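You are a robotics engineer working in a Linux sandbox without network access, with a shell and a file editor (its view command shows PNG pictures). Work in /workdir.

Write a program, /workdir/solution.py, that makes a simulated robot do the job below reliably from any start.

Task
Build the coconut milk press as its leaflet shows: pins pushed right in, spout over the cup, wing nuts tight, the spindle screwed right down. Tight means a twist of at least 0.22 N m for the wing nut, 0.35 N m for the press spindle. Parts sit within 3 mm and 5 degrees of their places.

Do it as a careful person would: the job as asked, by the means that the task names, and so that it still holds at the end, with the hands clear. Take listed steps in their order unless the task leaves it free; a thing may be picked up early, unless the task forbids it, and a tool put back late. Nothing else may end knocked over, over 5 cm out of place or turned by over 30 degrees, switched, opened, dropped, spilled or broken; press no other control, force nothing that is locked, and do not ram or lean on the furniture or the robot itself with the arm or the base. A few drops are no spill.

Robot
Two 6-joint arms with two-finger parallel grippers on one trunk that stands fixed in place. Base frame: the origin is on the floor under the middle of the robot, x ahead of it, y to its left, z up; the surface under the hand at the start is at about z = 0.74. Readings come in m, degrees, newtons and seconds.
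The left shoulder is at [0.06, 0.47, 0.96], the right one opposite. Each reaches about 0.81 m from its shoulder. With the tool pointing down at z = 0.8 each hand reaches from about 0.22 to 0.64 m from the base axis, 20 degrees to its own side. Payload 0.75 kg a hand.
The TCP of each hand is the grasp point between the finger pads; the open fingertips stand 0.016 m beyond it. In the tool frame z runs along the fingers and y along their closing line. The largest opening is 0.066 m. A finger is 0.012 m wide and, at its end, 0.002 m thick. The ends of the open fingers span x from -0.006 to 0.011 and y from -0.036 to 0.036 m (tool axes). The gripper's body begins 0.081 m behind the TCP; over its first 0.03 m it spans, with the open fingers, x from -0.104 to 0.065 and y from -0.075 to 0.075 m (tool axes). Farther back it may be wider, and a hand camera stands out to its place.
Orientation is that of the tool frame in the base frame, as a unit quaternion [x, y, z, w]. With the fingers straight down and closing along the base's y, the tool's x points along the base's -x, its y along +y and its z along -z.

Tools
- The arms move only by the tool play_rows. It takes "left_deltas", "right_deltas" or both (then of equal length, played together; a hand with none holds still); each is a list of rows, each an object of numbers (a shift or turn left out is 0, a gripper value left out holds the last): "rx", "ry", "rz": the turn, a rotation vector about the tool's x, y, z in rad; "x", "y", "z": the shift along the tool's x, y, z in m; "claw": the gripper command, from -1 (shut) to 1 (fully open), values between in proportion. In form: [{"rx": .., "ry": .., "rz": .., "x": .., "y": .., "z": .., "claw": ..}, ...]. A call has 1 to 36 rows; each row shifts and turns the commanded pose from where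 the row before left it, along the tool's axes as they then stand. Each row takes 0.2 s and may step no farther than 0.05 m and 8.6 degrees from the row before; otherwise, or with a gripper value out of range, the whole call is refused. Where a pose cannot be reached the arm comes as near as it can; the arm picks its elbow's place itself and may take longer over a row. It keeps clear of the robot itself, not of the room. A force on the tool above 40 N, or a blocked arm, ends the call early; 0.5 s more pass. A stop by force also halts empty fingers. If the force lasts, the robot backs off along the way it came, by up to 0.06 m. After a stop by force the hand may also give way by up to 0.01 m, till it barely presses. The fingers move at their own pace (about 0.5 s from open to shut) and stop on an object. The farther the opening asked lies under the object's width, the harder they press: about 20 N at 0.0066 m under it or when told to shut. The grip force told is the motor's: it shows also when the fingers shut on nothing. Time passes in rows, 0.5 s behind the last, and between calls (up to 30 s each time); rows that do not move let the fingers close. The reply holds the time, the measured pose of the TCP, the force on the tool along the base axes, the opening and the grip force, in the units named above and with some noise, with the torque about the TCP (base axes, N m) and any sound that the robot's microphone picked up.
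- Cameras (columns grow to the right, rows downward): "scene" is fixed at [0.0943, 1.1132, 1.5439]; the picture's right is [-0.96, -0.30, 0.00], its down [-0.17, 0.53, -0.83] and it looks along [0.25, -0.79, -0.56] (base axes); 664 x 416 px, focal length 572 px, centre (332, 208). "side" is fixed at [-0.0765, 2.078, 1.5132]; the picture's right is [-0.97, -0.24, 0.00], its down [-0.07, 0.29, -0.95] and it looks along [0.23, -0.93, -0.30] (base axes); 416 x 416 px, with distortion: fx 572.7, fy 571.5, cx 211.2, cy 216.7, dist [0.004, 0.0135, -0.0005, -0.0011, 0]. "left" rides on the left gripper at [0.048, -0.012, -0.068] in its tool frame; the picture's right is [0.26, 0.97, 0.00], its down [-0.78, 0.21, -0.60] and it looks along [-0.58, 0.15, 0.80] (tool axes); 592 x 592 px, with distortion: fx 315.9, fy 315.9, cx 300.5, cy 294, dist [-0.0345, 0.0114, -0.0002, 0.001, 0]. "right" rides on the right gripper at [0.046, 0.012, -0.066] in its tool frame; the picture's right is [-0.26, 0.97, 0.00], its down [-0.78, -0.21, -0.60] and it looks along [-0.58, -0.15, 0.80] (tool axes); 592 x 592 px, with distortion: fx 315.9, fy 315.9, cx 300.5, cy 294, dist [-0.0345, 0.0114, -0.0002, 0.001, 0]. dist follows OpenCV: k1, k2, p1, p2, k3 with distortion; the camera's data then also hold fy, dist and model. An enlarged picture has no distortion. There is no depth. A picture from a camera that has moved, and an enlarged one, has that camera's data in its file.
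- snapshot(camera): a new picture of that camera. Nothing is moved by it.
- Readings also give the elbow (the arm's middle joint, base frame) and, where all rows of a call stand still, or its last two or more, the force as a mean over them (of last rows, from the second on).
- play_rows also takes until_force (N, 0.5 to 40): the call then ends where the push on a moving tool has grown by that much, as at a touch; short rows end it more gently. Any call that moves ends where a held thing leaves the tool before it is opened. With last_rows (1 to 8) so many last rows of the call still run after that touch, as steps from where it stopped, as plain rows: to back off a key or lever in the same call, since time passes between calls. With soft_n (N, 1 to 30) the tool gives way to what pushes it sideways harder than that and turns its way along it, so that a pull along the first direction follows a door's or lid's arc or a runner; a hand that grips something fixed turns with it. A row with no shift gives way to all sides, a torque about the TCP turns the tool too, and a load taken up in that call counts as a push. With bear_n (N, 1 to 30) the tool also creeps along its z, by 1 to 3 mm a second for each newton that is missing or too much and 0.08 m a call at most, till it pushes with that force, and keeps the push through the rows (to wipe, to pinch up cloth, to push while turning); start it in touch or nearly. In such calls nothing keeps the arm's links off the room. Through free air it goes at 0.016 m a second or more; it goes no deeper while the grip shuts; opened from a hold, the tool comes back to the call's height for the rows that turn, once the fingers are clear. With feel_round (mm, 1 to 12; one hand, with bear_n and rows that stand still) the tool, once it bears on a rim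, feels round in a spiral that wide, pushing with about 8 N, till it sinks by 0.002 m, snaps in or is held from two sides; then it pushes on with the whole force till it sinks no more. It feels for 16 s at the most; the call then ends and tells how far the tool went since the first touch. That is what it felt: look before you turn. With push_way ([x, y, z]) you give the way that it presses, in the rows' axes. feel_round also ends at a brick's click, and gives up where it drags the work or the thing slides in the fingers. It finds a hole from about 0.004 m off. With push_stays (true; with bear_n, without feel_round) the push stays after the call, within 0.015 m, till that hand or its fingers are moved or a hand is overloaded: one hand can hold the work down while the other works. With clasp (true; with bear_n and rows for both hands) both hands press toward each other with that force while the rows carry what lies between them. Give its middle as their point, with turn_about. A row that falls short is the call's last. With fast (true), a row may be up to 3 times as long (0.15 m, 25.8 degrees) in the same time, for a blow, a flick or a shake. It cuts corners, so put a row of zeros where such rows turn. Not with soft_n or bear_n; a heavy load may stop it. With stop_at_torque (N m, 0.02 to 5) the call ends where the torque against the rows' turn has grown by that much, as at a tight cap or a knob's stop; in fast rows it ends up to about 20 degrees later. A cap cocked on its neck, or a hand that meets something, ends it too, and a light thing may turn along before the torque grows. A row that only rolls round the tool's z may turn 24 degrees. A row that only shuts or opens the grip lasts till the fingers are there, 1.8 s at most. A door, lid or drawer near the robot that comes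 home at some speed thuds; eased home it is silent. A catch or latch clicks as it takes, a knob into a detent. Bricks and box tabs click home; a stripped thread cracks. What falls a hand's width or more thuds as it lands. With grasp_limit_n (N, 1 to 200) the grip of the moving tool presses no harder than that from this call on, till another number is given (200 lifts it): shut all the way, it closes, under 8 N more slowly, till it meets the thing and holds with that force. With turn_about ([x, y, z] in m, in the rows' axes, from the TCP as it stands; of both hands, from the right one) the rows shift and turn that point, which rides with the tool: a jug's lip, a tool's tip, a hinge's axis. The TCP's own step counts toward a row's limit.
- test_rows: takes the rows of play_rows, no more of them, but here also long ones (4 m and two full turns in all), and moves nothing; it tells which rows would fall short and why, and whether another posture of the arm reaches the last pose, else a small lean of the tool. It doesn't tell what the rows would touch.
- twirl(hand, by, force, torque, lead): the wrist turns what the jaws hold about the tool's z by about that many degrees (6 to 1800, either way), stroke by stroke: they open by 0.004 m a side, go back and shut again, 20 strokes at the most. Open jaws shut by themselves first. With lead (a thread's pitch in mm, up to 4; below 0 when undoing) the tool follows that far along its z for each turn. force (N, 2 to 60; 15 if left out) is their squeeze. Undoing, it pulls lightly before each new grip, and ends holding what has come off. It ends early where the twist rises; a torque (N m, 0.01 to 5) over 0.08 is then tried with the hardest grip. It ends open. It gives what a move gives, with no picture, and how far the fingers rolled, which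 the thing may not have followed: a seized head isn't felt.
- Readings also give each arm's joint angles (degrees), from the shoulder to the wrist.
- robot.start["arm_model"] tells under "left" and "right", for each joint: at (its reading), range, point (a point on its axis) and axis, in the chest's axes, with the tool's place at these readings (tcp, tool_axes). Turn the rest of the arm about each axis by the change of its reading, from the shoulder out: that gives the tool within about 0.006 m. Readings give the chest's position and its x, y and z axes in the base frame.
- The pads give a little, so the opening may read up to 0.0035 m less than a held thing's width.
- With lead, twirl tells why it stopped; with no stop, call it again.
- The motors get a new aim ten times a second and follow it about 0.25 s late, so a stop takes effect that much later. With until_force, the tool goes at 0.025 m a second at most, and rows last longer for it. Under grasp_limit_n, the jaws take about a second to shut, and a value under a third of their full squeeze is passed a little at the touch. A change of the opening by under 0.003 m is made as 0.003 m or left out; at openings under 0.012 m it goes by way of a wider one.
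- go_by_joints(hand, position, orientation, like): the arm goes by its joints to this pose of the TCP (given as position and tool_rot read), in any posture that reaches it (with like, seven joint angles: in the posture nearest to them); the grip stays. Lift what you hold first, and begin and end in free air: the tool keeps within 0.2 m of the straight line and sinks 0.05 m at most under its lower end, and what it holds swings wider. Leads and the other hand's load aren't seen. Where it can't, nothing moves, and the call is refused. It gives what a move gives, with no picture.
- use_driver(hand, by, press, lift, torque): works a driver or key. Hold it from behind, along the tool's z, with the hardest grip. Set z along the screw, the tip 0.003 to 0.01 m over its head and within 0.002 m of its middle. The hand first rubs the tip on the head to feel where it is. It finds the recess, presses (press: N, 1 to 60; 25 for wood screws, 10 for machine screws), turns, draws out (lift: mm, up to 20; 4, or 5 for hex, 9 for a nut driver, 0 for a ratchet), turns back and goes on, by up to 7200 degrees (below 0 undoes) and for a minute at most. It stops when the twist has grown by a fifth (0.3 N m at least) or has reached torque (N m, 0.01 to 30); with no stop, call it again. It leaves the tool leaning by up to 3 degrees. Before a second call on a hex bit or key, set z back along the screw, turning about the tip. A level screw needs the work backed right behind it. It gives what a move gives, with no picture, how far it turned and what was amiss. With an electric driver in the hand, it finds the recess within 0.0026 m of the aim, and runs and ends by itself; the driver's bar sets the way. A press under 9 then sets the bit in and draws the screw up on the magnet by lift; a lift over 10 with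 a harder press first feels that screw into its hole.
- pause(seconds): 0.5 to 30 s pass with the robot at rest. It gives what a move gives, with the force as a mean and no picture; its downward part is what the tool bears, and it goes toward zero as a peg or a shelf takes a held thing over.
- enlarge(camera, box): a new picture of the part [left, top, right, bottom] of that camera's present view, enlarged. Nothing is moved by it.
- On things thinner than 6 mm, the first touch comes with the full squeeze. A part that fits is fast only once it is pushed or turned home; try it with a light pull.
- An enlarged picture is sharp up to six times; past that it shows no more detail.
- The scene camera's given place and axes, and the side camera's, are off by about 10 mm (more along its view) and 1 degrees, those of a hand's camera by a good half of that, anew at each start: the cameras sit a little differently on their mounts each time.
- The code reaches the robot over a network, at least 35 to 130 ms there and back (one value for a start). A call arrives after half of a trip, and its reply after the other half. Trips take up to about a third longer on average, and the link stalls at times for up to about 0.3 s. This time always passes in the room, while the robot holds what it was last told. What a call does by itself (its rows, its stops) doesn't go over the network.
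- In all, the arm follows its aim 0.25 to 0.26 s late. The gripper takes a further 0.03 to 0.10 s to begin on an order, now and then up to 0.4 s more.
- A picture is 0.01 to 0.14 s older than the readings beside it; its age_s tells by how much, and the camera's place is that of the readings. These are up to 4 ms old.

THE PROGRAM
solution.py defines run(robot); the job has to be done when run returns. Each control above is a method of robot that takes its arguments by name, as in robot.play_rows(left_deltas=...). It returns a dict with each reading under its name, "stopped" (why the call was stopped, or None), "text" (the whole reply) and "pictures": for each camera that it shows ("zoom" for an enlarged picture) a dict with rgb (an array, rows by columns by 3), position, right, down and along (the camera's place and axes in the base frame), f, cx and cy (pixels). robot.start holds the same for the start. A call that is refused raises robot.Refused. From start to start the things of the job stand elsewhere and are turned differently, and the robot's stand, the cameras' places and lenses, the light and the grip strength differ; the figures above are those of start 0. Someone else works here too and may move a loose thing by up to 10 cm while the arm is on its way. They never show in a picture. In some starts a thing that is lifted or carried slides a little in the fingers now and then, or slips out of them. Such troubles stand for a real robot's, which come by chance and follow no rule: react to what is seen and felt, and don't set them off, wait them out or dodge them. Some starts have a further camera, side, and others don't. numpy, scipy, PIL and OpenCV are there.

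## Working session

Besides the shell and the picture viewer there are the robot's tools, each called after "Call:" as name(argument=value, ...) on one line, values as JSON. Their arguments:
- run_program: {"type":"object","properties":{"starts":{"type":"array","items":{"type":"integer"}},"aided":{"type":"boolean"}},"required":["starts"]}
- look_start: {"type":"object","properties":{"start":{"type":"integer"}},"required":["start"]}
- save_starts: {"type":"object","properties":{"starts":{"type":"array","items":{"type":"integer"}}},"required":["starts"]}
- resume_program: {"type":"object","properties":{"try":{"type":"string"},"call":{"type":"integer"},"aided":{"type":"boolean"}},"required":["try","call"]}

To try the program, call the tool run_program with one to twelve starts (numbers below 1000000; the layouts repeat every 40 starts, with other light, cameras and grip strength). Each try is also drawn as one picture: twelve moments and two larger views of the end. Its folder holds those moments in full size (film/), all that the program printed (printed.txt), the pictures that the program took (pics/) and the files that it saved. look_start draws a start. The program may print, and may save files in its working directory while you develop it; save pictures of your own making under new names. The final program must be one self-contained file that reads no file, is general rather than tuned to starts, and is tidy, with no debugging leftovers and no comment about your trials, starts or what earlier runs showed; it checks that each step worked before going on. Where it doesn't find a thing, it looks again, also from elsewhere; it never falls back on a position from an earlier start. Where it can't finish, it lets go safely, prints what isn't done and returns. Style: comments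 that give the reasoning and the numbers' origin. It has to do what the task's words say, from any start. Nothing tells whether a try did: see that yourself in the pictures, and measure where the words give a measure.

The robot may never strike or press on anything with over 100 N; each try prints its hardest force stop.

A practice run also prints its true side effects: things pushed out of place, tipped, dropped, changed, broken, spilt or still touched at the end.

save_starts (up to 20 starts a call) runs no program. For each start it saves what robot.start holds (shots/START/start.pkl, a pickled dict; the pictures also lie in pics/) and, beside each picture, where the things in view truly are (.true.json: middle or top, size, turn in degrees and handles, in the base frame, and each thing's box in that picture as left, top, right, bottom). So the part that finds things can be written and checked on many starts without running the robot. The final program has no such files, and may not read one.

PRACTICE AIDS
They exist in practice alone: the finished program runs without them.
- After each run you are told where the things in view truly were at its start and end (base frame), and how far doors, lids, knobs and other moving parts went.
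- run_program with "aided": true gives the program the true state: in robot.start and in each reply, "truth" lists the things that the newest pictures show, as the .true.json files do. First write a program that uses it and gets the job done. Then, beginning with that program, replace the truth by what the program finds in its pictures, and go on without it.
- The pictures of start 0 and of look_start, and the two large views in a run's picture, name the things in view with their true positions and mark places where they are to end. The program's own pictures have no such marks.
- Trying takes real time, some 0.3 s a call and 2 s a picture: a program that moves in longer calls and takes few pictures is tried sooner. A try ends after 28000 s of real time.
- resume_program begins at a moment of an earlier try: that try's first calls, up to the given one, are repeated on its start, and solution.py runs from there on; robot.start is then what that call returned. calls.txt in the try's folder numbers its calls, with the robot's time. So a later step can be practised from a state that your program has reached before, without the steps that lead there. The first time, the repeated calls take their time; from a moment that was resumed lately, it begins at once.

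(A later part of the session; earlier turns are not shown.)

Call:
run_program(starts=[24,25,26,27,28,29,30,31])

```text
start 24: the program ran to its end; ended at 1628 s after 894 calls; force stops 0; side effects: none; picture: runs/037_start24/film.png
truly, at the start (base frame, m): press base middle [0.488, -0.047, 0.768], turned -76.0 degrees; white milk cup middle [0.362, 0.381, 0.767], turned 98.0 degrees; drip pan middle [0.384, 0.205, 0.763], turned 165.0 degrees; press basket middle [0.614, 0.329, 0.78], turned 17.0 degrees; press plunger middle [0.592, 0.154, 0.784], turned -177.0 degrees; press post middle [0.57, -0.23, 0.831], turned -90.0 degrees; locking pin middle [0.345, -0.233, 0.755], turned -120.0 degrees; press post middle [0.57, -0.29, 0.831], turned -90.0 degrees; locking pin middle [0.376, -0.332, 0.755], turned -91.0 degrees; press crosshead middle [0.48, -0.315, 0.761], turned -90.0 degrees; wing nut middle [0.369, -0.452, 0.749], turned -164.0 degrees; wing nut middle [0.387, -0.406, 0.756], turned 19.0 degrees; press spindle middle [0.578, -0.444, 0.755], turned -5.0 degrees; press frame board middle [0.47, -0.315, 0.765], turned -90.0 degrees; press basket board middle [0.481, 0.291, 0.744], turned -92.0 degrees
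truly, at the end (base frame, m): press base middle [0.355, -0.038, 0.768], turned -91.0 degrees; white milk cup middle [0.294, -0.037, 0.771], turned -112.0 degrees; drip pan middle [0.374, -0.039, 0.803], turned -92.0 degrees; press basket middle [0.387, -0.041, 0.832], turned -46.0 degrees; press plunger middle [0.387, -0.042, 0.837], turned -150.0 degrees; press post middle [0.386, -0.119, 0.835], turned 88.0 degrees; locking pin middle [0.378, 0.042, 0.768], turned -92.0 degrees; press post middle [0.389, 0.041, 0.835], turned -92.0 degrees; locking pin middle [0.375, -0.118, 0.768], turned -91.0 degrees; press crosshead middle [0.388, -0.039, 0.903], turned -91.0 degrees; wing nut middle [0.386, -0.119, 0.917], turned -152.0 degrees; wing nut middle [0.389, 0.041, 0.917], turned 150.0 degrees; press spindle middle [0.388, -0.039, 0.919], turned -137.0 degrees; press frame board middle [0.472, -0.313, 0.765], turned -91.0 degrees; press basket board middle [0.481, 0.291, 0.744], turned -92.0 degrees
Trouble: the spindle isn't where it was seen.
The press is built.
== cpu 165 s, mem 333 MB, robot 1627.5 s, wall 2450

start 25: the program ran to its end; ended at 1420 s after 830 calls; force stops 0; side effects: none; picture: runs/037_start25/film.png
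truly, at the start (base frame, m): press base middle [0.458, 0.019, 0.768], turned -113.0 degrees; white milk cup middle [0.448, 0.457, 0.765], turned 80.0 degrees; drip pan middle [0.401, 0.276, 0.763], turned -98.0 degrees; press basket middle [0.566, 0.448, 0.778], turned 101.0 degrees; press plunger middle [0.551, 0.288, 0.785], turned 71.0 degrees; press post middle [0.57, -0.18, 0.831], turned -90.0 degrees; locking pin middle [0.343, -0.163, 0.755], turned 36.0 degrees; press post middle [0.57, -0.24, 0.831], turned -90.0 degrees; locking pin middle [0.319, -0.274, 0.755], turned 23.0 degrees; press crosshead middle [0.48, -0.265, 0.761], turned -90.0 degrees; wing nut middle [0.306, -0.417, 0.748], turned 28.0 degrees; wing nut middle [0.376, -0.437, 0.748], turned 134.0 degrees; press spindle middle [0.594, -0.381, 0.76], turned 101.0 degrees; press basket board middle [0.466, 0.316, 0.744], turned -98.0 degrees; press frame board middle [0.47, -0.265, 0.765], turned -90.0 degrees
truly, at the end (base frame, m): press base middle [0.38, 0.011, 0.768], turned -104.0 degrees; white milk cup middle [0.32, 0.025, 0.771], turned 141.0 degrees; drip pan middle [0.399, 0.007, 0.803], turned -104.0 degrees; press basket middle [0.412, 0.006, 0.832], turned -113.0 degrees; press plunger middle [0.413, 0.007, 0.837], turned 22.0 degrees; press post middle [0.392, -0.074, 0.835], turned -104.0 degrees; locking pin middle [0.419, 0.084, 0.768], turned -106.0 degrees; press post middle [0.43, 0.081, 0.835], turned -106.0 degrees; locking pin middle [0.381, -0.072, 0.768], turned -104.0 degrees; press crosshead middle [0.411, 0.004, 0.903], turned 77.0 degrees; wing nut middle [0.43, 0.081, 0.917], turned 135.0 degrees; wing nut middle [0.369, -0.114, 0.748], turned -180.0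 degrees; press spindle middle [0.594, -0.38, 0.76], turned 102.0 degrees; press frame board middle [0.47, -0.265, 0.765], turned -90.0 degrees; press basket board middle [0.466, 0.317, 0.744], turned -98.0 degrees; stirrer pan middle [0.68, -0.565, 0.776], turned -90.0 degrees
Trouble: the fingers don't get round the wing nut.
Trouble: the fingers don't get round the wing nut.
Trouble: the wing nut doesn't go into its place.
Trouble: the wing nut doesn't show in the hand.
Trouble: the wing nut isn't where it was seen.
Trouble: the wing nut isn't where it was seen.
Trouble: the wing nut isn't where it was seen.
Trouble: the wing nut isn't where it was seen.
Trouble: the wing nut isn't where it was seen.
Giving up: the wing nut isn't where it was seen.
Not done: right nut, spindle.
== cpu 202 s, mem 317 MB, robot 1420.1 s, wall 2070

start 26: the program ran to its end; ended at 1775 s after 971 calls; force stops 0; side effects: none; picture: runs/037_start26/film.png
truly, at the start (base frame, m): press base middle [0.506, 0.003, 0.768], turned -79.0 degrees; white milk cup middle [0.521, 0.449, 0.767], turned 139.0 degrees; drip pan middle [0.659, 0.402, 0.763], turned 176.0 degrees; press basket middle [0.4, 0.471, 0.777], turned -111.0 degrees; press plunger middle [0.392, 0.307, 0.785], turned 163.0 degrees; press post middle [0.62, -0.18, 0.831], turned -90.0 degrees; locking pin middle [0.34, -0.188, 0.747], turned 19.0 degrees; press post middle [0.62, -0.24, 0.831], turned -90.0 degrees; locking pin middle [0.452, -0.271, 0.755], turned -71.0 degrees; press crosshead middle [0.53, -0.265, 0.761], turned -90.0 degrees; wing nut middle [0.417, -0.414, 0.748], turned 3.0 degrees; wing nut middle [0.505, -0.42, 0.748], turned 106.0 degrees; press spindle middle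 [0.645, -0.37, 0.76], turned -39.0 degrees; press frame board middle [0.52, -0.265, 0.765], turned -90.0 degrees; press basket board middle [0.529, 0.328, 0.744], turned -93.0 degrees
truly, at the end (base frame, m): press base middle [0.391, 0.025, 0.768], turned -94.0 degrees; white milk cup middle [0.331, 0.029, 0.771], turned -60.0 degrees; drip pan middle [0.411, 0.023, 0.803], turned -94.0 degrees; press basket middle [0.424, 0.021, 0.832], turned 36.0 degrees; press plunger middle [0.424, 0.02, 0.837], turned -6.0 degrees; press post middle [0.417, -0.057, 0.835], turned -97.0 degrees; locking pin middle [0.418, 0.103, 0.768], turned -95.0 degrees; press post middle [0.429, 0.102, 0.835], turned -95.0 degrees; locking pin middle [0.406, -0.056, 0.768], turned -96.0 degrees; press crosshead middle [0.423, 0.022, 0.903], turned -95.0 degrees; wing nut middle [0.429, 0.102, 0.917], turned 142.0 degrees; wing nut middle [0.417, -0.057, 0.917], turned -159.0 degrees; press spindle middle [0.423, 0.022, 0.919], turned 123.0 degrees; press basket board middle [0.529, 0.328, 0.744], turned -93.0 degrees
Trouble: the left arm stopped: stopped in row 2 (left hand): the held thing left the tool; the commanded pose is now the measured one.
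The press is built.
== cpu 168 s, mem 326 MB, robot 1775.2 s, wall 2607

start 27: the program ran to its end; ended at 673 s after 395 calls; force stops 2, the hardest at 40 N; side effects: press cup on the floor; picture: runs/037_start27/film.png
truly, at the start (base frame, m): press base middle [0.471, 0.146, 0.768], turned -90.0 degrees; white milk cup middle [0.425, 0.501, 0.767], turned 19.0 degrees; drip pan middle [0.415, 0.357, 0.763], turned 20.0 degrees; press basket middle [0.546, 0.528, 0.78], turned 168.0 degrees; press plunger middle [0.73, 0.505, 0.777], turned 33.0 degrees; press post middle [0.566, -0.06, 0.831], turned -90.0 degrees; locking pin middle [0.392, -0.013, 0.747], turned -97.0 degrees; press post middle [0.566, -0.12, 0.831], turned -90.0 degrees; locking pin middle [0.375, -0.159, 0.755], turned -34.0 degrees; press crosshead middle [0.476, -0.145, 0.761], turned -90.0 degrees; wing nut middle [0.342, -0.281, 0.75], turned -16.0 degrees; wing nut middle [0.485, -0.281, 0.749], turned 8.0 degrees; press spindle middle [0.594, -0.241, 0.76], turned 93.0 degrees; press frame board middle [0.466, -0.145, 0.765], turned -90.0 degrees; press basket board middle [0.47, 0.425, 0.744], turned -90.0 degrees
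truly, at the end (base frame, m): press base middle [0.358, 0.095, 0.768], turned -85.0 degrees; white milk cup middle [-0.561, 0.227, 0.027], turned 56.0 degrees; drip pan middle [0.415, 0.357, 0.763], turned 20.0 degrees; press basket middle [0.546, 0.528, 0.78], turned 168.0 degrees; press plunger middle [0.73, 0.505, 0.777], turned 33.0 degrees; press post middle [0.566, -0.06, 0.831], turned -90.0 degrees; locking pin middle [0.411, -0.071, 0.755], turned -86.0 degrees; press post middle [0.566, -0.12, 0.831], turned -90.0 degrees; locking pin middle [0.375, -0.159, 0.755], turned -34.0 degrees; press crosshead middle [0.476, -0.145, 0.761], turned -90.0 degrees; wing nut middle [0.342, -0.281, 0.75], turned -16.0 degrees; wing nut middle [0.485, -0.281, 0.749], turned 8.0 degrees; press spindle middle [0.594, -0.238, 0.76], turned 93.0 degrees; press basket board middle [0.47, 0.425, 0.744], turned -90.0 degrees
Trouble: the base isn't where it was seen.
Trouble: the cup doesn't show in the hand.
Trouble: the left arm stopped: stopped in row 2 (left hand): the held thing left the tool; the commanded pose is now the measured one.
Trouble: the left arm stopped: stopped in row 11 (left hand): the force on the tool passed its limit at 40 N (the readings are from after the stop); the commanded pose is now the measured one.
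Giving up: no loose cup is to be seen.
Not done: cup, left post, right post, left pin, right pin, pan, basket, plunger, crosshead, left nut, right nut, spindle.
== cpu 156 s, mem 408 MB, robot 673.3 s, wall 917

start 28: the program ran to its end; ended at 1684 s after 894 calls; force stops 0; side effects: none; picture: runs/037_start28/film.png
truly, at the start (base frame, m): press base middle [0.462, 0.062, 0.768], turned -81.0 degrees; white milk cup middle [0.348, 0.467, 0.765], turned 58.0 degrees; drip pan middle [0.425, 0.324, 0.763], turned -100.0 degrees; press basket middle [0.664, 0.377, 0.778], turned 146.0 degrees; press plunger middle [0.554, 0.245, 0.785], turned -69.0 degrees; press post middle [0.563, -0.133, 0.831], turned -89.0 degrees; locking pin middle [0.301, -0.111, 0.75], turned -122.0 degrees; press post middle [0.564, -0.193, 0.831], turned -89.0 degrees; locking pin middle [0.329, -0.233, 0.755], turned -122.0 degrees; press crosshead middle [0.474, -0.219, 0.761], turned -89.0 degrees; wing nut middle [0.297, -0.366, 0.748], turned 169.0 degrees; wing nut middle [0.386, -0.36, 0.748], turned 7.0 degrees; press spindle middle [0.559, -0.324, 0.76], turned -75.0 degrees; press frame board middle [0.464, -0.22, 0.765], turned -89.0 degrees; press basket board middle [0.491, 0.364, 0.744], turned -100.0 degrees
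truly, at the end (base frame, m): press base middle [0.36, 0.027, 0.768], turned -90.0 degrees; white milk cup middle [0.298, 0.027, 0.771], turned 60.0 degrees; drip pan middle [0.379, 0.027, 0.803], turned -90.0 degrees; press basket middle [0.393, 0.026, 0.832], turned 146.0 degrees; press plunger middle [0.393, 0.025, 0.837], turned -84.0 degrees; press post middle [0.391, -0.053, 0.835], turned -93.0 degrees; locking pin middle [0.381, 0.107, 0.768], turned -94.0 degrees; press post middle [0.392, 0.107, 0.835], turned -93.0 degrees; locking pin middle [0.38, -0.053, 0.768], turned 87.0 degrees; press crosshead middle [0.392, 0.026, 0.903], turned -90.0 degrees; wing nut middle [0.392, 0.107, 0.917], turned 162.0 degrees; wing nut middle [0.391, -0.053, 0.917], turned -176.0 degrees; press spindle middle [0.392, 0.026, 0.919], turned -137.0 degrees; press basket board middle [0.491, 0.364, 0.744], turned -100.0 degrees
Trouble: the right arm stopped: stopped in row 5 (right hand): the held thing left the tool; the commanded pose is now the measured one.
Trouble: the wing nut isn't where it was seen.
The press is built.
== cpu 199 s, mem 346 MB, robot 1683.6 s, wall 2488

start 29: the program ran to its end; ended at 1864 s after 1044 calls; force stops 0; side effects: none; picture: runs/037_start29/film.png
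truly, at the start (base frame, m): press base middle [0.5, 0.006, 0.768], turned -100.0 degrees; white milk cup middle [0.489, 0.387, 0.767], turned 78.0 degrees; drip pan middle [0.398, 0.236, 0.763], turned -174.0 degrees; press basket middle [0.368, 0.436, 0.779], turned -101.0 degrees; press plunger middle [0.612, 0.261, 0.785], turned -100.0 degrees; press post middle [0.57, -0.18, 0.831], turned -90.0 degrees; locking pin middle [0.341, -0.185, 0.755], turned -7.0 degrees; press post middle [0.57, -0.24, 0.831], turned -90.0 degrees; locking pin middle [0.346, -0.256, 0.755], turned 175.0 degrees; press crosshead middle [0.48, -0.265, 0.761], turned -90.0 degrees; wing nut middle [0.343, -0.361, 0.756], turned 42.0 degrees; wing nut middle [0.424, -0.305, 0.756], turned 5.0 degrees; press spindle middle [0.638, -0.394, 0.752], turned -170.0 degrees; press frame board middle [0.47, -0.265, 0.765], turned -90.0 degrees; press basket board middle [0.489, 0.315, 0.744], turned -93.0 degrees
truly, at the end (base frame, m): press base middle [0.357, 0.026, 0.768], turned -91.0 degrees; white milk cup middle [0.297, 0.027, 0.771], turned -134.0 degrees; drip pan middle [0.377, 0.025, 0.803], turned -92.0 degrees; press basket middle [0.389, 0.024, 0.832], turned 61.0 degrees; press plunger middle [0.389, 0.024, 0.837], turned -124.0 degrees; press post middle [0.387, -0.055, 0.835], turned -93.0 degrees; locking pin middle [0.38, 0.105, 0.768], turned -92.0 degrees; press post middle [0.392, 0.105, 0.835], turned -92.0 degrees; locking pin middle [0.376, -0.055, 0.768], turned -91.0 degrees; press crosshead middle [0.389, 0.025, 0.903], turned 88.0 degrees; wing nut middle [0.387, -0.055, 0.917], turned -155.0 degrees; wing nut middle [0.392, 0.105, 0.917], turned 164.0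 degrees; press spindle middle [0.389, 0.025, 0.919], turned 148.0 degrees; press basket board middle [0.489, 0.315, 0.744], turned -93.0 degrees; press frame board middle [0.474, -0.263, 0.765], turned -90.0 degrees
Trouble: the base isn't where it was seen.
Trouble: the right arm stopped: stopped in row 4 (right hand): the held thing left the tool; the commanded pose is now the measured one.
Trouble: the crosshead doesn't sit right.
Trouble: the right arm stopped: stopped in row 9 (right hand): the held thing left the tool; the commanded pose is now the measured one.
The press is built.
== cpu 197 s, mem 388 MB, robot 1864.3 s, wall 2722

start 30: the program ran to its end; ended at 749 s after 466 calls; force stops 2, the hardest at 42 N; side effects: press pin1 is still touched; picture: runs/037_start30/film.png
truly, at the start (base frame, m): press base middle [0.499, 0.015, 0.768], turned -91.0 degrees; white milk cup middle [0.59, 0.252, 0.767], turned 161.0 degrees; drip pan middle [0.36, 0.334, 0.763], turned 29.0 degrees; press basket middle [0.588, 0.401, 0.78], turned 99.0 degrees; press plunger middle [0.342, 0.14, 0.777], turned 1.0 degrees; press post middle [0.56, -0.168, 0.831], turned -89.0 degrees; locking pin middle [0.37, -0.1, 0.747], turned 99.0 degrees; press post middle [0.562, -0.228, 0.831], turned -89.0 degrees; locking pin middle [0.342, -0.258, 0.755], turned 1.0 degrees; press crosshead middle [0.472, -0.255, 0.761], turned -89.0 degrees; wing nut middle [0.354, -0.328, 0.759], turned -89.0 degrees; wing nut middle [0.391, -0.42, 0.748], turned 146.0 degrees; press spindle middle [0.627, -0.311, 0.752], turned 4.0 degrees; press frame board middle [0.462, -0.256, 0.765], turned -89.0 degrees; press basket board middle [0.464, 0.336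, 0.744], turned -90.0 degrees
truly, at the end (base frame, m): press base middle [0.381, 0.022, 0.768], turned -94.0 degrees; white milk cup middle [0.32, 0.026, 0.771], turned -28.0 degrees; drip pan middle [0.36, 0.334, 0.763], turned 29.0 degrees; press basket middle [0.588, 0.401, 0.78], turned 99.0 degrees; press plunger middle [0.472, 0.266, 0.785], turned 104.0 degrees; press post middle [0.407, -0.061, 0.835], turned -94.0 degrees; locking pin middle [0.37, -0.1, 0.747], turned 99.0 degrees; press post middle [0.417, 0.099, 0.835], turned -93.0 degrees; locking pin middle [0.458, 0.079, 0.931], turned -64.0 degrees; press crosshead middle [0.472, -0.255, 0.761], turned -89.0 degrees; wing nut middle [0.354, -0.328, 0.759], turned -89.0 degrees; wing nut middle [0.391, -0.42, 0.748], turned 146.0 degrees; press spindle middle [0.627, -0.311, 0.752], turned 4.0 degrees; press basket board middle [0.464, 0.336, 0.744], turned -90.0 degrees; press frame board middle [0.462, -0.256, 0.765], turned -89.0 degrees; press leaflet middle [0.819, 0.031, 0.873], turned -85.0 degrees
Trouble: the pin lies otherwise than it seemed.
Trouble: a move is out of the left arm's reach.
Trouble: the fingers don't get round the pin.
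Trouble: the right arm stopped: stopped in row 7 (right hand): the force on the tool passed its limit at 40 N (the readings are from after the stop) (hand on the other arm); the commanded pose is now Trouble: the left arm stopped: stopped in row 7 (right hand): the force on the tool passed its limit at 42 N (the readings are from after the stop) (hand on the other arm); the commanded pose is now tTrouble: go_by_joints was refused: it found no way there; nothing moved.
Trouble: go_by_joints was refused: it found no way there; nothing moved.
Trouble: go_by_joints was refused: it found no way there; nothing moved.
Trouble: go_by_joints was refused: it found no way there; nothing moved.
Giving up: go_by_joints was refused: it found no way there; nothing moved.
Not done: left pin, right pin, pan, basket, plunger, crosshead, left nut, right nut, spindle.
== cpu 146 s, mem 357 MB, robot 749.3 s, wall 1061

start 31: the program ran to its end; ended at 1632 s after 882 calls; force stops 0; side effects: none; picture: runs/037_start31/film.png
truly, at the start (base frame, m): press base middle [0.475, 0.105, 0.768], turned -92.0 degrees; white milk cup middle [0.379, 0.46, 0.767], turned 138.0 degrees; drip pan middle [0.444, 0.309, 0.763], turned -86.0 degrees; press basket middle [0.596, 0.436, 0.78], turned -140.0 degrees; press plunger middle [0.592, 0.31, 0.785], turned -86.0 degrees; press post middle [0.567, -0.103, 0.831], turned -86.0 degrees; locking pin middle [0.361, -0.078, 0.755], turned 0.0 degrees; press post middle [0.571, -0.163, 0.831], turned -86.0 degrees; locking pin middle [0.345, -0.201, 0.755], turned 60.0 degrees; press crosshead middle [0.483, -0.194, 0.761], turned -86.0 degrees; wing nut middle [0.344, -0.298, 0.756], turned -51.0 degrees; wing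 nut middle [0.436, -0.339, 0.749], turned -104.0 degrees; press spindle middle [0.62, -0.305, 0.76], turned -111.0 degrees; press frame board middle [0.473, -0.195, 0.765], turned -86.0 degrees; press basket board middle [0.498, 0.363, 0.744], turned -86.0 degrees
truly, at the end (base frame, m): press base middle [0.359, 0.05, 0.768], turned -85.0 degrees; white milk cup middle [0.297, 0.045, 0.771], turned 83.0 degrees; drip pan middle [0.378, 0.051, 0.803], turned -86.0 degrees; press basket middle [0.39, 0.052, 0.832], turned 179.0 degrees; press plunger middle [0.39, 0.052, 0.837], turned -82.0 degrees; press post middle [0.397, -0.027, 0.835], turned -86.0 degrees; locking pin middle [0.387, -0.028, 0.768], turned -86.0 degrees; press post middle [0.382, 0.133, 0.835], turned -86.0 degrees; locking pin middle [0.372, 0.132, 0.768], turned -87.0 degrees; press crosshead middle [0.389, 0.053, 0.903], turned -85.0 degrees; wing nut middle [0.381, 0.133, 0.918], turned 171.0 degrees; wing nut middle [0.396, -0.027, 0.918], turned -157.0 degrees; press spindle middle [0.388, 0.053, 0.919], turned -145.0 degrees; press basket board middle [0.498, 0.363, 0.744], turned -86.0 degrees
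Trouble: the pin isn't where it was seen.
The press is built.
== cpu 176 s, mem 360 MB, robot 1631.7 s, wall 2415
```

```bash
cd /workdir; W=175 dev/lg 037_start30 "^## left pin" | grep -v "^ pull" | head -40; echo ======; V=1 W=150 dev/lg 037_start27 "^## cup" | grep -v "doubt " | head -42
```

```text
## left pin
left pin plan 1.95 False ('right', ([ 0., 0., -13.]), 14.3, 27, 0, ([ 0.29, -0.03, 0.76])) 52.1s
 v72 hover 0.81 [-5.81 1.72 -8.87 -1.97 17.64 1.56]
Trouble: the pin lies otherwise than it seemed.
left pin plan 2.44 False ('right', ([ 0., 0., -13.]), 14.3, 1, 0, ([ 0.31, -0.02, 0.76])) 27.5s
 v73 hover 0.77 [-0.86 -1.44 1.02 -0.31 1.3 -0.47]
 width 13.5 of 14.3 [-0.48 0.4 0.48 -0. 0.05 0.1 ]
 v74 hold 0.77 share 0.81 [-0.13 0.96 0.37 -0.33 -1.06 -0.06]
 v75 hold 0.80 share 0.81 [ 0.03 -0.19 0.78 0.1 -2.2 -0.53]
 v76 close pin 0.85 [316.16 -21.3 759.62] tilt 91
 put down 0.85 [-0.83 0.88 -0.67 -0.85 0.69 0.87]
left pin plan 1.87 True ('left', ([ 0., 0., -13.]), 14.3, 19, 48, ([0.37, 0.12, 0.77])) 1.0s
 v77 hover 0.74 [-0.92 1.15 -1.56 0.51 -1.47 -0.32]
 width 13.5 of 14.3 [-1.89 -0.04 -1.4 -0.17 0.1 -0.1 ]
 v78 hold 0.82 share 0.70 [ 1. -0.19 1.16 -0.84 -0.6 -0.19]
 v79 hold 0.70 share 0.70 [ 0.36 -0.15 -0.17 0.35 -1.26 0.61]
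 lined up, doubt 0.27 [42.18 1.94 0.33 -0.09 0.16 0.29]
 brace [-95.12 -57.24 28.29] [ 0.17 0.3 -0.94]
 braced [ 2.23 -0.01 2.1 0.15 -0.03 -0.24] [ 1.5 0.8 21.3]
 F 0 short 31.2 [-3.5 -0.3] [-6.4 4.1 3.3]
 F 3 short 31.3 [-1.7 -0.22] [-1.8 -1.6 -0.4]
 F 5 short 31.1 [-1.35 -0.39] [-6. -1. 1.6]
 F 8 short 30.9 [-1.1 -0.47] [-9.4 -0.1 0. ]
 F 11 short 30.9 [-0.85 -0.83] [-13.5 -0.1 1.6]
 F 11 short 30.8 [-0.67 -0.51] [-12.9 -0.1 2.6]
 F 11 short 30.7 [-0.45 -0.82] [-14.5 0.4 0.7]
 F 11 short 25.3 [ 3.63 -0.86] [-12.1 1.6 2.7]
 v82 hold 0.77 share 0.68 [-0.07 -0.68 -0.75 0.49 1.5 -1.8 ]
 v83 hold 0.71 share 0.67 [-0.49 -0.88 -0.69 -0.84 3.72 -3.12]
 lined up, doubt 0.32 [26.71 -0.26 0.13 -0.43 -4.34 3.57]
 brace [-92.24 -87.7 27.99] [ 0. 0. -1.]
 braced [ 0.38 -0.03 0.64 0.04 -0.09 0.08] [-1.7 -1. 26.1]
 F 0 short 26.7 [ 0.05 -0.2 ] [ 8.1 -1.9 -1.4]
 F 3 short 80.8 [-28.08 22.15] [-2.5 1.5 1.9]
 F 5 short 134.6 [-41.12 24.93] [-0.6 -0.3 -0.3]
 F 8 short 140.8 [-41.66 23.94] [ 0.3 0.4 -0.2]
 F 11 short 140.9 [-41.66 23.94] [ 0. -0.2 -0.5]
 F 11 short 140.8 [-41.58 23.12] [-1.8 2.1 1.1]
 F 11 short 139.5 [-41.16 24.98] [-1.3 1. 0.7]
 F 11 short 138.5 [-42.29 25.23] [-1. 3. 2.9]
======
## cup
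cup plan 0.01 True ('left', ([ 0., 0., 26.]), 54, 10, 10, ([0.3 , 0.09, 0.75])) 0.1s
 v63 hover 0.82 [-0.64 2.87 -0.44 0.53 -0.08 0.01]
 width 53.0 of 54.0 [ 0.34 -0.44 0.36 0.01 -0.2 0.07]
 v64 hold 0.72 share 0.98 [-0.15 0.11 -0.25 -0.21 0.17 0.02]
 v65 hold 0.70 share 0.97 [-0.11 -0.37 1.87 -4.52 -0.99 -0.12]
 v66 left base 0.58 share 0.10 [-0.02 2.21 0.6 0.04 -0.08 -0.05]
 v66 left cup 0.27 share 0.98 [-0.89 0.46 1.79 1.45 1.87 0.19]
 v67 right base 0.81 share 0.14 [ 0.46 -3.01 -0.08 -0.31 0.05 -0.12]
 v67 right cup 0.23 share 0.52 [-1.17 0.56 -0.76 4.88 1.66 0.06]
 v68 right base 0.80 share 0.13 [ 0.3 -2.94 -0.01 -0.27 0.04 -0.08]
 v68 right cup 0.24 share 0.53 [-1.19 0.42 -0.74 4.88 1.96 0.08]
 v69 right base 0.80 share 0.13 [ 0.38 -2.87 0.01 -0.23 0.01 -0.09]
 v69 right cup 0.23 share 0.51 [-1.18 0.75 -0.49 5.62 2.71 0.11]
Trouble: the cup doesn't show in the hand.
 v70 hold 0.64 share 0.88 [-5.79 4.52 9.96 -0.38 -1.92 -0.39]
 v71 hold 0.72 share 1.00 [-0.13 -0.3 1.46 1.56 -0.34 -0.01]
 v72 left base 0.77 share 0.04 [-0.48 0.18 0.41 -0. 0.03 -0.03]
 v72 left cup 0.29 share 0.93 [-5.82 3.76 1.16 -0.89 -3.91 -1.09]
 v73 right base 0.80 share 0.27 [ 1.98 -3.56 -0.59 -0.2 -0.01 0. ]
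 v73 right cup 0.82 share 0.38 [-8.51 6.25 -0.26 5.13 -3.05 -2.06]
 v74 right base 0.55 share 0.19 [ 1.78 -2.68 -2.6 0.32 0.1 0.08]
 v74 right cup 0.75 share 0.81 [-1.01 3.23 -1.02 -0.1 -0.74 -0.95]
 v75 right base 0.55 share 0.19 [ 2.01 -2.35 -2.64 0.23 0.25 -0.16]
 v75 right cup 0.78 share 0.80 [-1.59 -0.09 0.72 0.03 -0.71 0.96]
 F 0 short 3.2 [-11.41 -57.26] [ 4.3 10.9 6.9]
 STOP 264 stopped in row 2 (left hand): the held thing left the tool; the commanded pose is now the measured one
Trouble: the left arm stopped: stopped in row 2 (left hand): the held thing left the tool; the commanded pose is now the measured one.
 v76 hold 0.48 share 0.07 [ -9.32 3.33 -5.13 -10.46 -8.19 2.23]
 v77 hold 0.55 share 0.86 [-10.62 5.12 -34.34 -1.43 -2.14 -0.48]
 v78 hold 0.20 share 0.17 [ -1.62 -0.9 2.57 -4.1 -11.5 -2.11]
 v79 hold 0.08 share 0.82 [-1.49 -2.09 -6.13 8.07 7.93 -3.06]
 STOP 279 stopped in row 11 (left hand): the force on the tool passed its limit at 40 N (the readings are from after the
Trouble: the left arm stopped: stopped in row 11 (left hand): the force on the tool passed its limit at 40 N (the readings are from after the stop); t
cup 0.3s [(0.47, [284, 110, 770]), (0.47, [284, 110, 770]), (0.47, [284, 110, 770]), (0.46, [284, 110, 770]), (0.21, [357, 274, 761])]
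 v81 close cup 0.38 [295.08 94.02 752.66] tilt 33
cup 0.3s [(0.31, [487, 173, 761]), (0.3, [487, 172, 761]), (0.3, [488, 177, 762]), (0.25, [439, 194, 769]), (0.17, [355, 249, 763])]
cup 1.2s [(0.4, [265, 176, 781]), (0.3, [487, 172, 761]), (0.11, [477, 125, 766]), (0.09, [480, 185, 769]), (0.01, [406, 219, 776])]
cup 1.1s [(0.38, [690, 504, 764]), (0.38, [611, -84, 767]), (0.37, [613, -84, 765]), (0.37, [613, -84, 765]), (0.36, [551, -214, 765])]
cup 2.8s [(0.54, [291, 77, 771]), (0.37, [426, 183, 777]), (0.36, [615, -73, 766]), (0.35, [614, -73, 767]), (0.33, [553, -210, 773])]
 v93 close cup 0.42 [297.81 96. 756.83] tilt 11
cup 14.3s [(0.57, [444, -292, 769]), (0.54, [464, -249, 775]), (0.53, [574, 318, 775]), (0.52, [574, 318, 775]), (0.46, [479, -498, 766])]
```

```bash
cd /workdir; ls; ls runs | tail -5; wc -l src/*.py
```

```text
dev
mont.py
pics
runs
shots
solution.py
src
start0
tr.py
v
037_start27
037_start28
037_start29
037_start30
037_start31
   152 src/00_head.py
   138 src/10_shape.py
   240 src/20_fit.py
   233 src/30_parts.py
   289 src/40_arm.py
   155 src/45_things.py
   141 src/50_rig.py
   236 src/55_eyes.py
   317 src/60_find.py
   210 src/70_plan.py
   326 src/75_hands.py
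   118 src/80_tow.py
   127 src/85_screw.py
   230 src/90_job.py
  2912 total
```

```bash
cd /workdir; cat src/40_arm.py
```

```text
# ---------------------------------------------------------------- the arms
# Lengths and limits are those of robot.start["arm_model"]; its third joint is locked.

UPPER, ELBOW_SET, FORE, HAND = np.hypot(0.3, 0.06), np.arctan2(0.06, 0.3), 0.3, 0.1997
LOWEST = np.array([-175, -104, 2, -175, -105, -175]) * DEG
HIGHEST = np.array([175, 70, 178, 175, 126, 175]) * DEG
WIDEST = 0.066
# Friction, from hysteresis loops of these arms: degrees by which each joint trails its command,
# the same for each N m of its load, and degrees by which it hangs low for each N m.
LAG = np.array([0.23, 0.0, 0.0, 0.06, 0.06, 0.1])
LAG_BY_LOAD = np.array([0, 0.1, 0.105, 0, 0, 0])
DROOP = np.array([0, 0.165, 0.15, 0.5, 0.5, 0])
STIFFNESS = np.array([75, 265, 227, 32, 45, 10])  # N m / rad


def spin(a, i, j):
    """Rotation matrices that turn axis i toward axis j by the angles a."""
    R = np.zeros(np.shape(a) + (3, 3))
    R[..., 3 - i - j, 3 - i - j] = 1
    R[..., i, i] = R[..., j, j] = np.cos(a)
    R[..., j, i] = np.sin(a)
    R[..., i, j] = -R[..., j, i]
    return R


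class Chain:
    """An arm at the joint angles q (one set or many): tool pose T, joint axes and points on them."""

    def __init__(self, shoulder, q):
        q = np.moveaxis(np.asarray(q, float), -1, 0)
        waist = spin(q[0], 0, 1)
        fore = waist @ spin(q[1] + q[2], 2, 0)
        rolled = fore @ spin(q[3], 0, 1)
        R = rolled @ spin(q[4], 2, 0) @ spin(q[5], 0, 1)
        self.elbow = shoulder + UPPER * (waist @ spin(q[1] + ELBOW_SET, 2, 0))[..., 2]
        self.wrist = self.elbow + FORE * fore[..., 2]
        self.T = np.zeros(R.shape[:-2] + (4, 4))
        self.T[..., :3, :3], self.T[..., :3, 3], self.T[..., 3, 3] = R, self.wrist + HAND * R[..., 2], 1
        self.axes = np.stack([waist[..., 2], waist[..., 1], waist[..., 1], fore[..., 2], rolled[..., 1], R[..., 2]], -2)
        self.shoulder = shoulder + 0 * self.elbow
        self.points = np.stack([self.shoulder] * 2 + [self.elbow] + [self.wrist] * 3, -2)

    def jacobian(self, point):
        return np.vstack([cross(self.axes, point - self.points).T, self.axes.T])

    def load(self):
        """Gravity's torque on each joint (N m), from rough masses; it only scales fitted terms."""
        masses = ((0.8, (self.shoulder + self.elbow) / 2, 2), (0.75, (self.elbow + self.wrist) / 2, 4),
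                  (0.85, self.wrist + 0.075 * self.axes[..., 5, :], 6))
        return sum(9.81 * m * (cross(c[..., None, :] - self.points, -Z) * self.axes).sum(-1) * (np.arange(6) < n)
                   for m, c, n in masses)

    def balls(self):
        """Balls that fill the upper arm and the forearm."""
        t = np.linspace(0, 1, 7)[:, None]
        links = [a[..., None, :] * (1 - t) + b[..., None, :] * t
                 for a, b in ((self.shoulder, self.elbow), (self.elbow, self.wrist))]
        centres = np.concatenate([links[0][..., 3:6, :], links[1]], -2)
        return np.concatenate([centres, np.full(centres.shape[:-1] + (1,), 0.042)], -1)


def joints_for(shoulder, T):
    """Joint angles for tool poses, NaN out of reach. The wrist is always bent the same way, so that
    no move has to pass through a straight wrist."""
    w = T[..., :3, 3] - HAND * T[..., :3, 2] - shoulder
    with np.errstate(invalid="ignore"):
        bend = np.arccos(((w * w).sum(-1) - UPPER ** 2 - FORE ** 2) / (2 * UPPER * FORE))
    waist = np.arctan2(w[..., 1], w[..., 0])
    lean = (np.arctan2(np.hypot(w[..., 0], w[..., 1]), w[..., 2])
            - np.arctan2(FORE * np.sin(bend), UPPER + FORE * np.cos(bend)))
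    M = np.swapaxes(spin(waist, 0, 1) @ spin(lean + bend, 2, 0), -1, -2) @ T[..., :3, :3]
    return np.stack([waist, lean - ELBOW_SET, bend + ELBOW_SET, np.arctan2(M[..., 1, 2], M[..., 0, 2]),
                     np.arccos(np.clip(M[..., 2, 2], -1, 1)), np.arctan2(M[..., 2, 1], -M[..., 2, 0])], -1)


def strain(q):
    """How awkward a posture is: 0 when easy, infinite when out of bounds. Near a stretched elbow
    or a straight wrist a small move of the tool takes a large one of the joints."""
    def nearing(room, hard, soft):
        with np.errstate(invalid="ignore"):
            return np.where(room > hard * DEG, np.clip((soft * DEG - room) / ((soft - hard) * DEG), 0, 1) ** 2, np.inf)

    # Seen from the wrist, the case on the gripper's back stands 47 degrees off the tool's axis.
    case_to_forearm = np.arccos(-0.731 * np.sin(q[..., 4]) * np.cos(q[..., 5]) - 0.682 * np.cos(q[..., 4]))
    return (nearing(np.minimum(q - LOWEST, HIGHEST - q).min(-1), 3, 16) + 2 * nearing(q[..., 2] - ELBOW_SET, 14, 50)
            + 2 * nearing(q[..., 4], 8, 32) + nearing(case_to_forearm, 36, 50))


def told_place(picture):
    """A camera's pose as the robot tells it."""
    axes = np.column_stack([picture[k] for k in ("right", "down", "along")])
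    return pose(rot(cv2.Rodrigues(axes)[0]), picture["position"])


class Trouble(Exception):
    """A step went wrong; the text says what was seen or felt."""


class Arm:
    """One arm: what its motors read, where it truly is, and how to get it somewhere exactly.

    Callers deal in true poses. The motors' readings q differ from the true joint angles by
    offsets and sag, which are calibrated from pictures. The command (aim) in turn has to lead the
    readings by each joint's friction, and by a remainder (trim) that is learnt along the way.
    """

    def __init__(self, rig, name):
        self.rig, self.name = rig, name
        self.side = 1 if name == "left" else -1
        self.shoulder = np.array([0.06, 0.47 * self.side, 0.96])
        self.offsets, self.sag = np.zeros(6), np.zeros(6)
        self.trim, self.sense = np.zeros(6), np.zeros(6)
        self.adrift = True  # its command isn't known exactly
        self.held = self.bite = self.tried = None  # what it holds and how; the kind and bite last tried
        start = rig.robot.start
        self.read(start)
        self.aim = self.q.copy()
        self.lens = start["pictures"][name]
        self.told_mount = self.mount = self.first_mount = inv(self.T) @ told_place(self.lens)

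    def read(self, reply):
        a = np.array(reply[f"{self.name}_joint angles"])[[0, 1, 3, 4, 5, 6]] * DEG
        q = a * [-self.side, 1, 1, -self.side, 1, -self.side]
        # The angles come rounded to 0.1 degrees; the position is finer and makes up for that.
        chain = Chain(self.shoulder, q)
        J = chain.jacobian(chain.T[:3, 3])[:3]
        self.q = q + J.T @ np.linalg.solve(J @ J.T + 0.01 * np.eye(3), reply[f"{self.name}_position"] - chain.T[:3, 3])
        self.force = np.array(reply.get(f"{self.name}_mean force", reply[f"{self.name}_contact_force"]))
        self.moment = np.array(reply[f"{self.name}_moment"])
        self.width = reply[f"{self.name}_grip_width"]

    def errors(self, q):
        return self.offsets + self.sag * Chain(self.shoulder, q).load()

    def chain(self, q=None):
        q = self.q if q is None else q
        return Chain(self.shoulder, q + self.errors(q))

    @property
    def T(self):
        return self.chain().T

    @property
    def opening(self):
        """The grip's width in whole mm."""
        return int(np.clip(round(self.width / MM), 0, WIDEST / MM))

    def posture(self, T, rough=False):
        """Readings that would put the tool at these true poses."""
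        q = joints_for(self.shoulder, np.asarray(T))
        return q - (self.offsets if rough else self.errors(q - self.offsets))

    def balls(self, q=None, opening=None):
        """Balls that fill the arm, the hand and what it holds, in one posture or many."""
        chain = self.chain(q)
        balls = [chain.balls(), placed(chain.T, hand_balls(self.opening if opening is None else opening))]
        if self.held:
            balls.append(placed(chain.T @ self.held.local, self.held.kind.balls))
        return np.concatenate(balls, -2)

    def blinds(self, q=None):
        """The solids of the arm, as they stand in a camera's way: the fingers first."""
        chain = self.chain(q)
        links = ((chain.shoulder, chain.elbow), (chain.elbow, chain.wrist))
        return ([(fingers_shape(self.opening), chain.T, 0.7 * MM), (BODY, chain.T, 0)]
                + [(LINK, frame(b - a, chain.axes[1], a), 0) for a, b in links])

    def rows(self, aims):
        """Rows through these commands, split where a step is too long for one row."""
        rows = []
        for aim in aims:
            for n in range(1, 200):
                T = Chain(self.shoulder, np.linspace(self.aim, aim, n + 1)).T
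                steps = [np.r_[D[:3, 3], rotvec(D)] for D in (inv(a) @ b for a, b in zip(T, T[1:]))]
                if all(norm(s[:3]) < 0.049 and norm(s[3:]) < 8.5 * DEG for s in steps):
                    break
            rows += [dict(zip(("x", "y", "z", "rx", "ry", "rz"), map(float, s))) for s in steps]
            self.aim = aim
        return rows

    def roll(self, to, step=23 * DEG):
        """Rows that turn the last joint alone; those may be three times as long as others."""
        by, n = to - self.aim[5], int(abs(to - self.aim[5]) / step) + 1
        self.aim = np.r_[self.aim[:5], to]
        return [{"rz": float(by / n)}] * n

    def play(self, rows, **options):
        for i in range(0, len(rows), 36):
            reply = self.rig.call("play_rows", **{f"{self.name}_deltas": rows[i:i + 36]}, **options)
            if reply["stopped"]:
                self.aim, self.sense, self.adrift = self.q.copy(), np.zeros(6), True
                raise Trouble(f"the {self.name} arm stopped: {reply['stopped']}")

    def take_aim(self):
        """In free air, tell the arm a command outright, so that its command is known again."""
        aim = self.lead(self.q[None])[0]
        T = Chain(self.shoulder, aim).T
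        v = rotvec(T)
        self.rig.call("go_by_joints", hand=self.name, position=T[:3, 3].tolist(),
                      orientation=[*(unit(v) * np.sin(norm(v) / 2)).tolist(), float(np.cos(norm(v) / 2))])
        self.aim, self.adrift = aim, False

    def lead(self, path, share=0.8):
        """Commands that draw the joints along a path of readings. A little less than the whole
        friction is allowed for: falling short is easier to mend than overshooting."""
        load = Chain(self.shoulder, path).load()
        aims, before = [], self.q
        for q, lag, droop in zip(path, (LAG + LAG_BY_LOAD * np.abs(load)) * DEG, DROOP * load * DEG):
            self.sense = np.clip(self.sense + (q - before) / (0.05 * DEG), -1, 1)
            aims.append(q + self.trim - droop + share * self.sense * lag)
            before = q
        return aims

    def paced(self, path, step):
        """Points on a finely given path of readings, at most so far apart, easing in and out."""
        if not np.isfinite(path).all() or (path < LOWEST).any() or (path > HIGHEST).any():
            raise Trouble(f"a move is out of the {self.name} arm's reach")
        T = Chain(self.shoulder, path).T
        turns = np.arccos(np.clip((np.einsum("nij,nij->n", T[1:, :3, :3], T[:-1, :3, :3]) - 1) / 2, -1, 1))
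        effort = np.max([norm(np.diff(T[:, :3, 3], axis=0), axis=1) / step, turns / (7.5 * DEG),
                         np.abs(np.diff(path, axis=0)).max(1) / (12 * DEG)], 0)
        along = np.r_[0, np.cumsum(effort + 1e-9)]
        n = int(np.ceil(along[-1] + (along[-1] > 1.5)))
        pace = np.minimum(np.minimum(np.arange(n), np.arange(n)[::-1]) + 0.5, 1)
        marks = np.cumsum(pace) / pace.sum() * along[-1]
        return np.column_stack([np.interp(marks, along, q) for q in path.T])

    def run(self, *paths, step=0.035):
        """Go along finely given paths of readings, slowing down between them."""
        self.play(self.rows(self.lead(np.vstack([self.paced(path, step) for path in paths]))))

    def line(self, T, step=0.02, about=(0, 0, 0)):
        """Move straight to a true pose; the tool's point 'about' keeps to the line."""
        A, B = self.T @ shift(*about), T @ shift(*about)
        way = change(A, B)
        n = int(norm(way[:3]) / 0.005 + norm(way[3:]) / (3 * DEG)) + 1
        poses = [nudged(A, way * k / n) @ shift(*-np.array(about)) for k in range(n + 1)]
        self.run(np.unwrap(self.posture(poses), axis=0), step=step)

    def trace(self, poses, **options):
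        """One row for each of these true poses."""
        path = np.unwrap(self.posture(poses), axis=0)
        if not np.isfinite(path).all():
            raise Trouble(f"a move is out of the {self.name} arm's reach")
        self.play(self.rows(self.lead(path)), **options)

    def press(self, poses, forces, about=(0, 0, 0), **options):
        """One row for each of these true poses, with the tool's point 'about' pushing with a force.
        The joints differ tenfold in stiffness, so each is led by just what its share of the load bends it."""
        path = np.unwrap(self.posture(poses), axis=0)
        if not np.isfinite(path).all():
            raise Trouble(f"a move is out of the {self.name} arm's reach")
        aims = self.lead(path)
        for aim, q, T, force in zip(aims, path, poses, forces):
            J = self.chain(q).jacobian(carry(T, about))[:3]
            # The robot calls the arm blocked when it trails its command by 75 mm, or the waist by 7.5 degrees.
            ahead = path[0] - self.q
            bend = ahead + force @ J / STIFFNESS
            bend[0] = np.clip(bend[0], *np.array([-1, 1]) * min(6.5 * DEG, 0.063 / norm(J[:, 0])))
            aim += bend / max(norm(J @ bend) / 0.068, 1) - ahead
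        self.play(self.rows(aims), **options)

    def relax(self):
        """Take the push off what the tool is touching: command it to where it is."""
        self.sense = np.zeros(6)
        self.play(self.rows(self.lead(self.q[None])))

    def settle(self, T, about=(0, 0, 0), within=0.6 * MM, slack=None, tries=8):
        """In free air, creep on till the tool's point 'about' is where T puts it. An error along
        the direction 'slack' counts little. Gives the error that is left."""
        goal = self.posture(T)
        for k in range(tries + 1):
            miss = change(self.T, T, about)
            if slack is not None:
                miss[:3] -= 0.7 * slack * (miss[:3] @ slack)
            left = max(norm(miss[:3]), 0.05 * norm(miss[3:]))
            if left < within * (1 + k / tries) or k == tries or not np.isfinite(goal).all():
                return left
            error, sense = goal - self.q, self.sense
            self.trim += 0.6 * np.clip(error * (error * sense > 0), -DEG, DEG)
            aim = self.lead(goal[None])[0]
            # The robot passes over very small changes of a command; a little roll makes it attend.
            roll = np.eye(6)[5] * 2 * DEG
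            self.play(self.rows([aim + roll, aim - roll, aim]))

    def grip(self, width, **options):
        self.play([{"claw": float(np.clip(2 * width / WIDEST - 1, -1, 1))}], **options)
```

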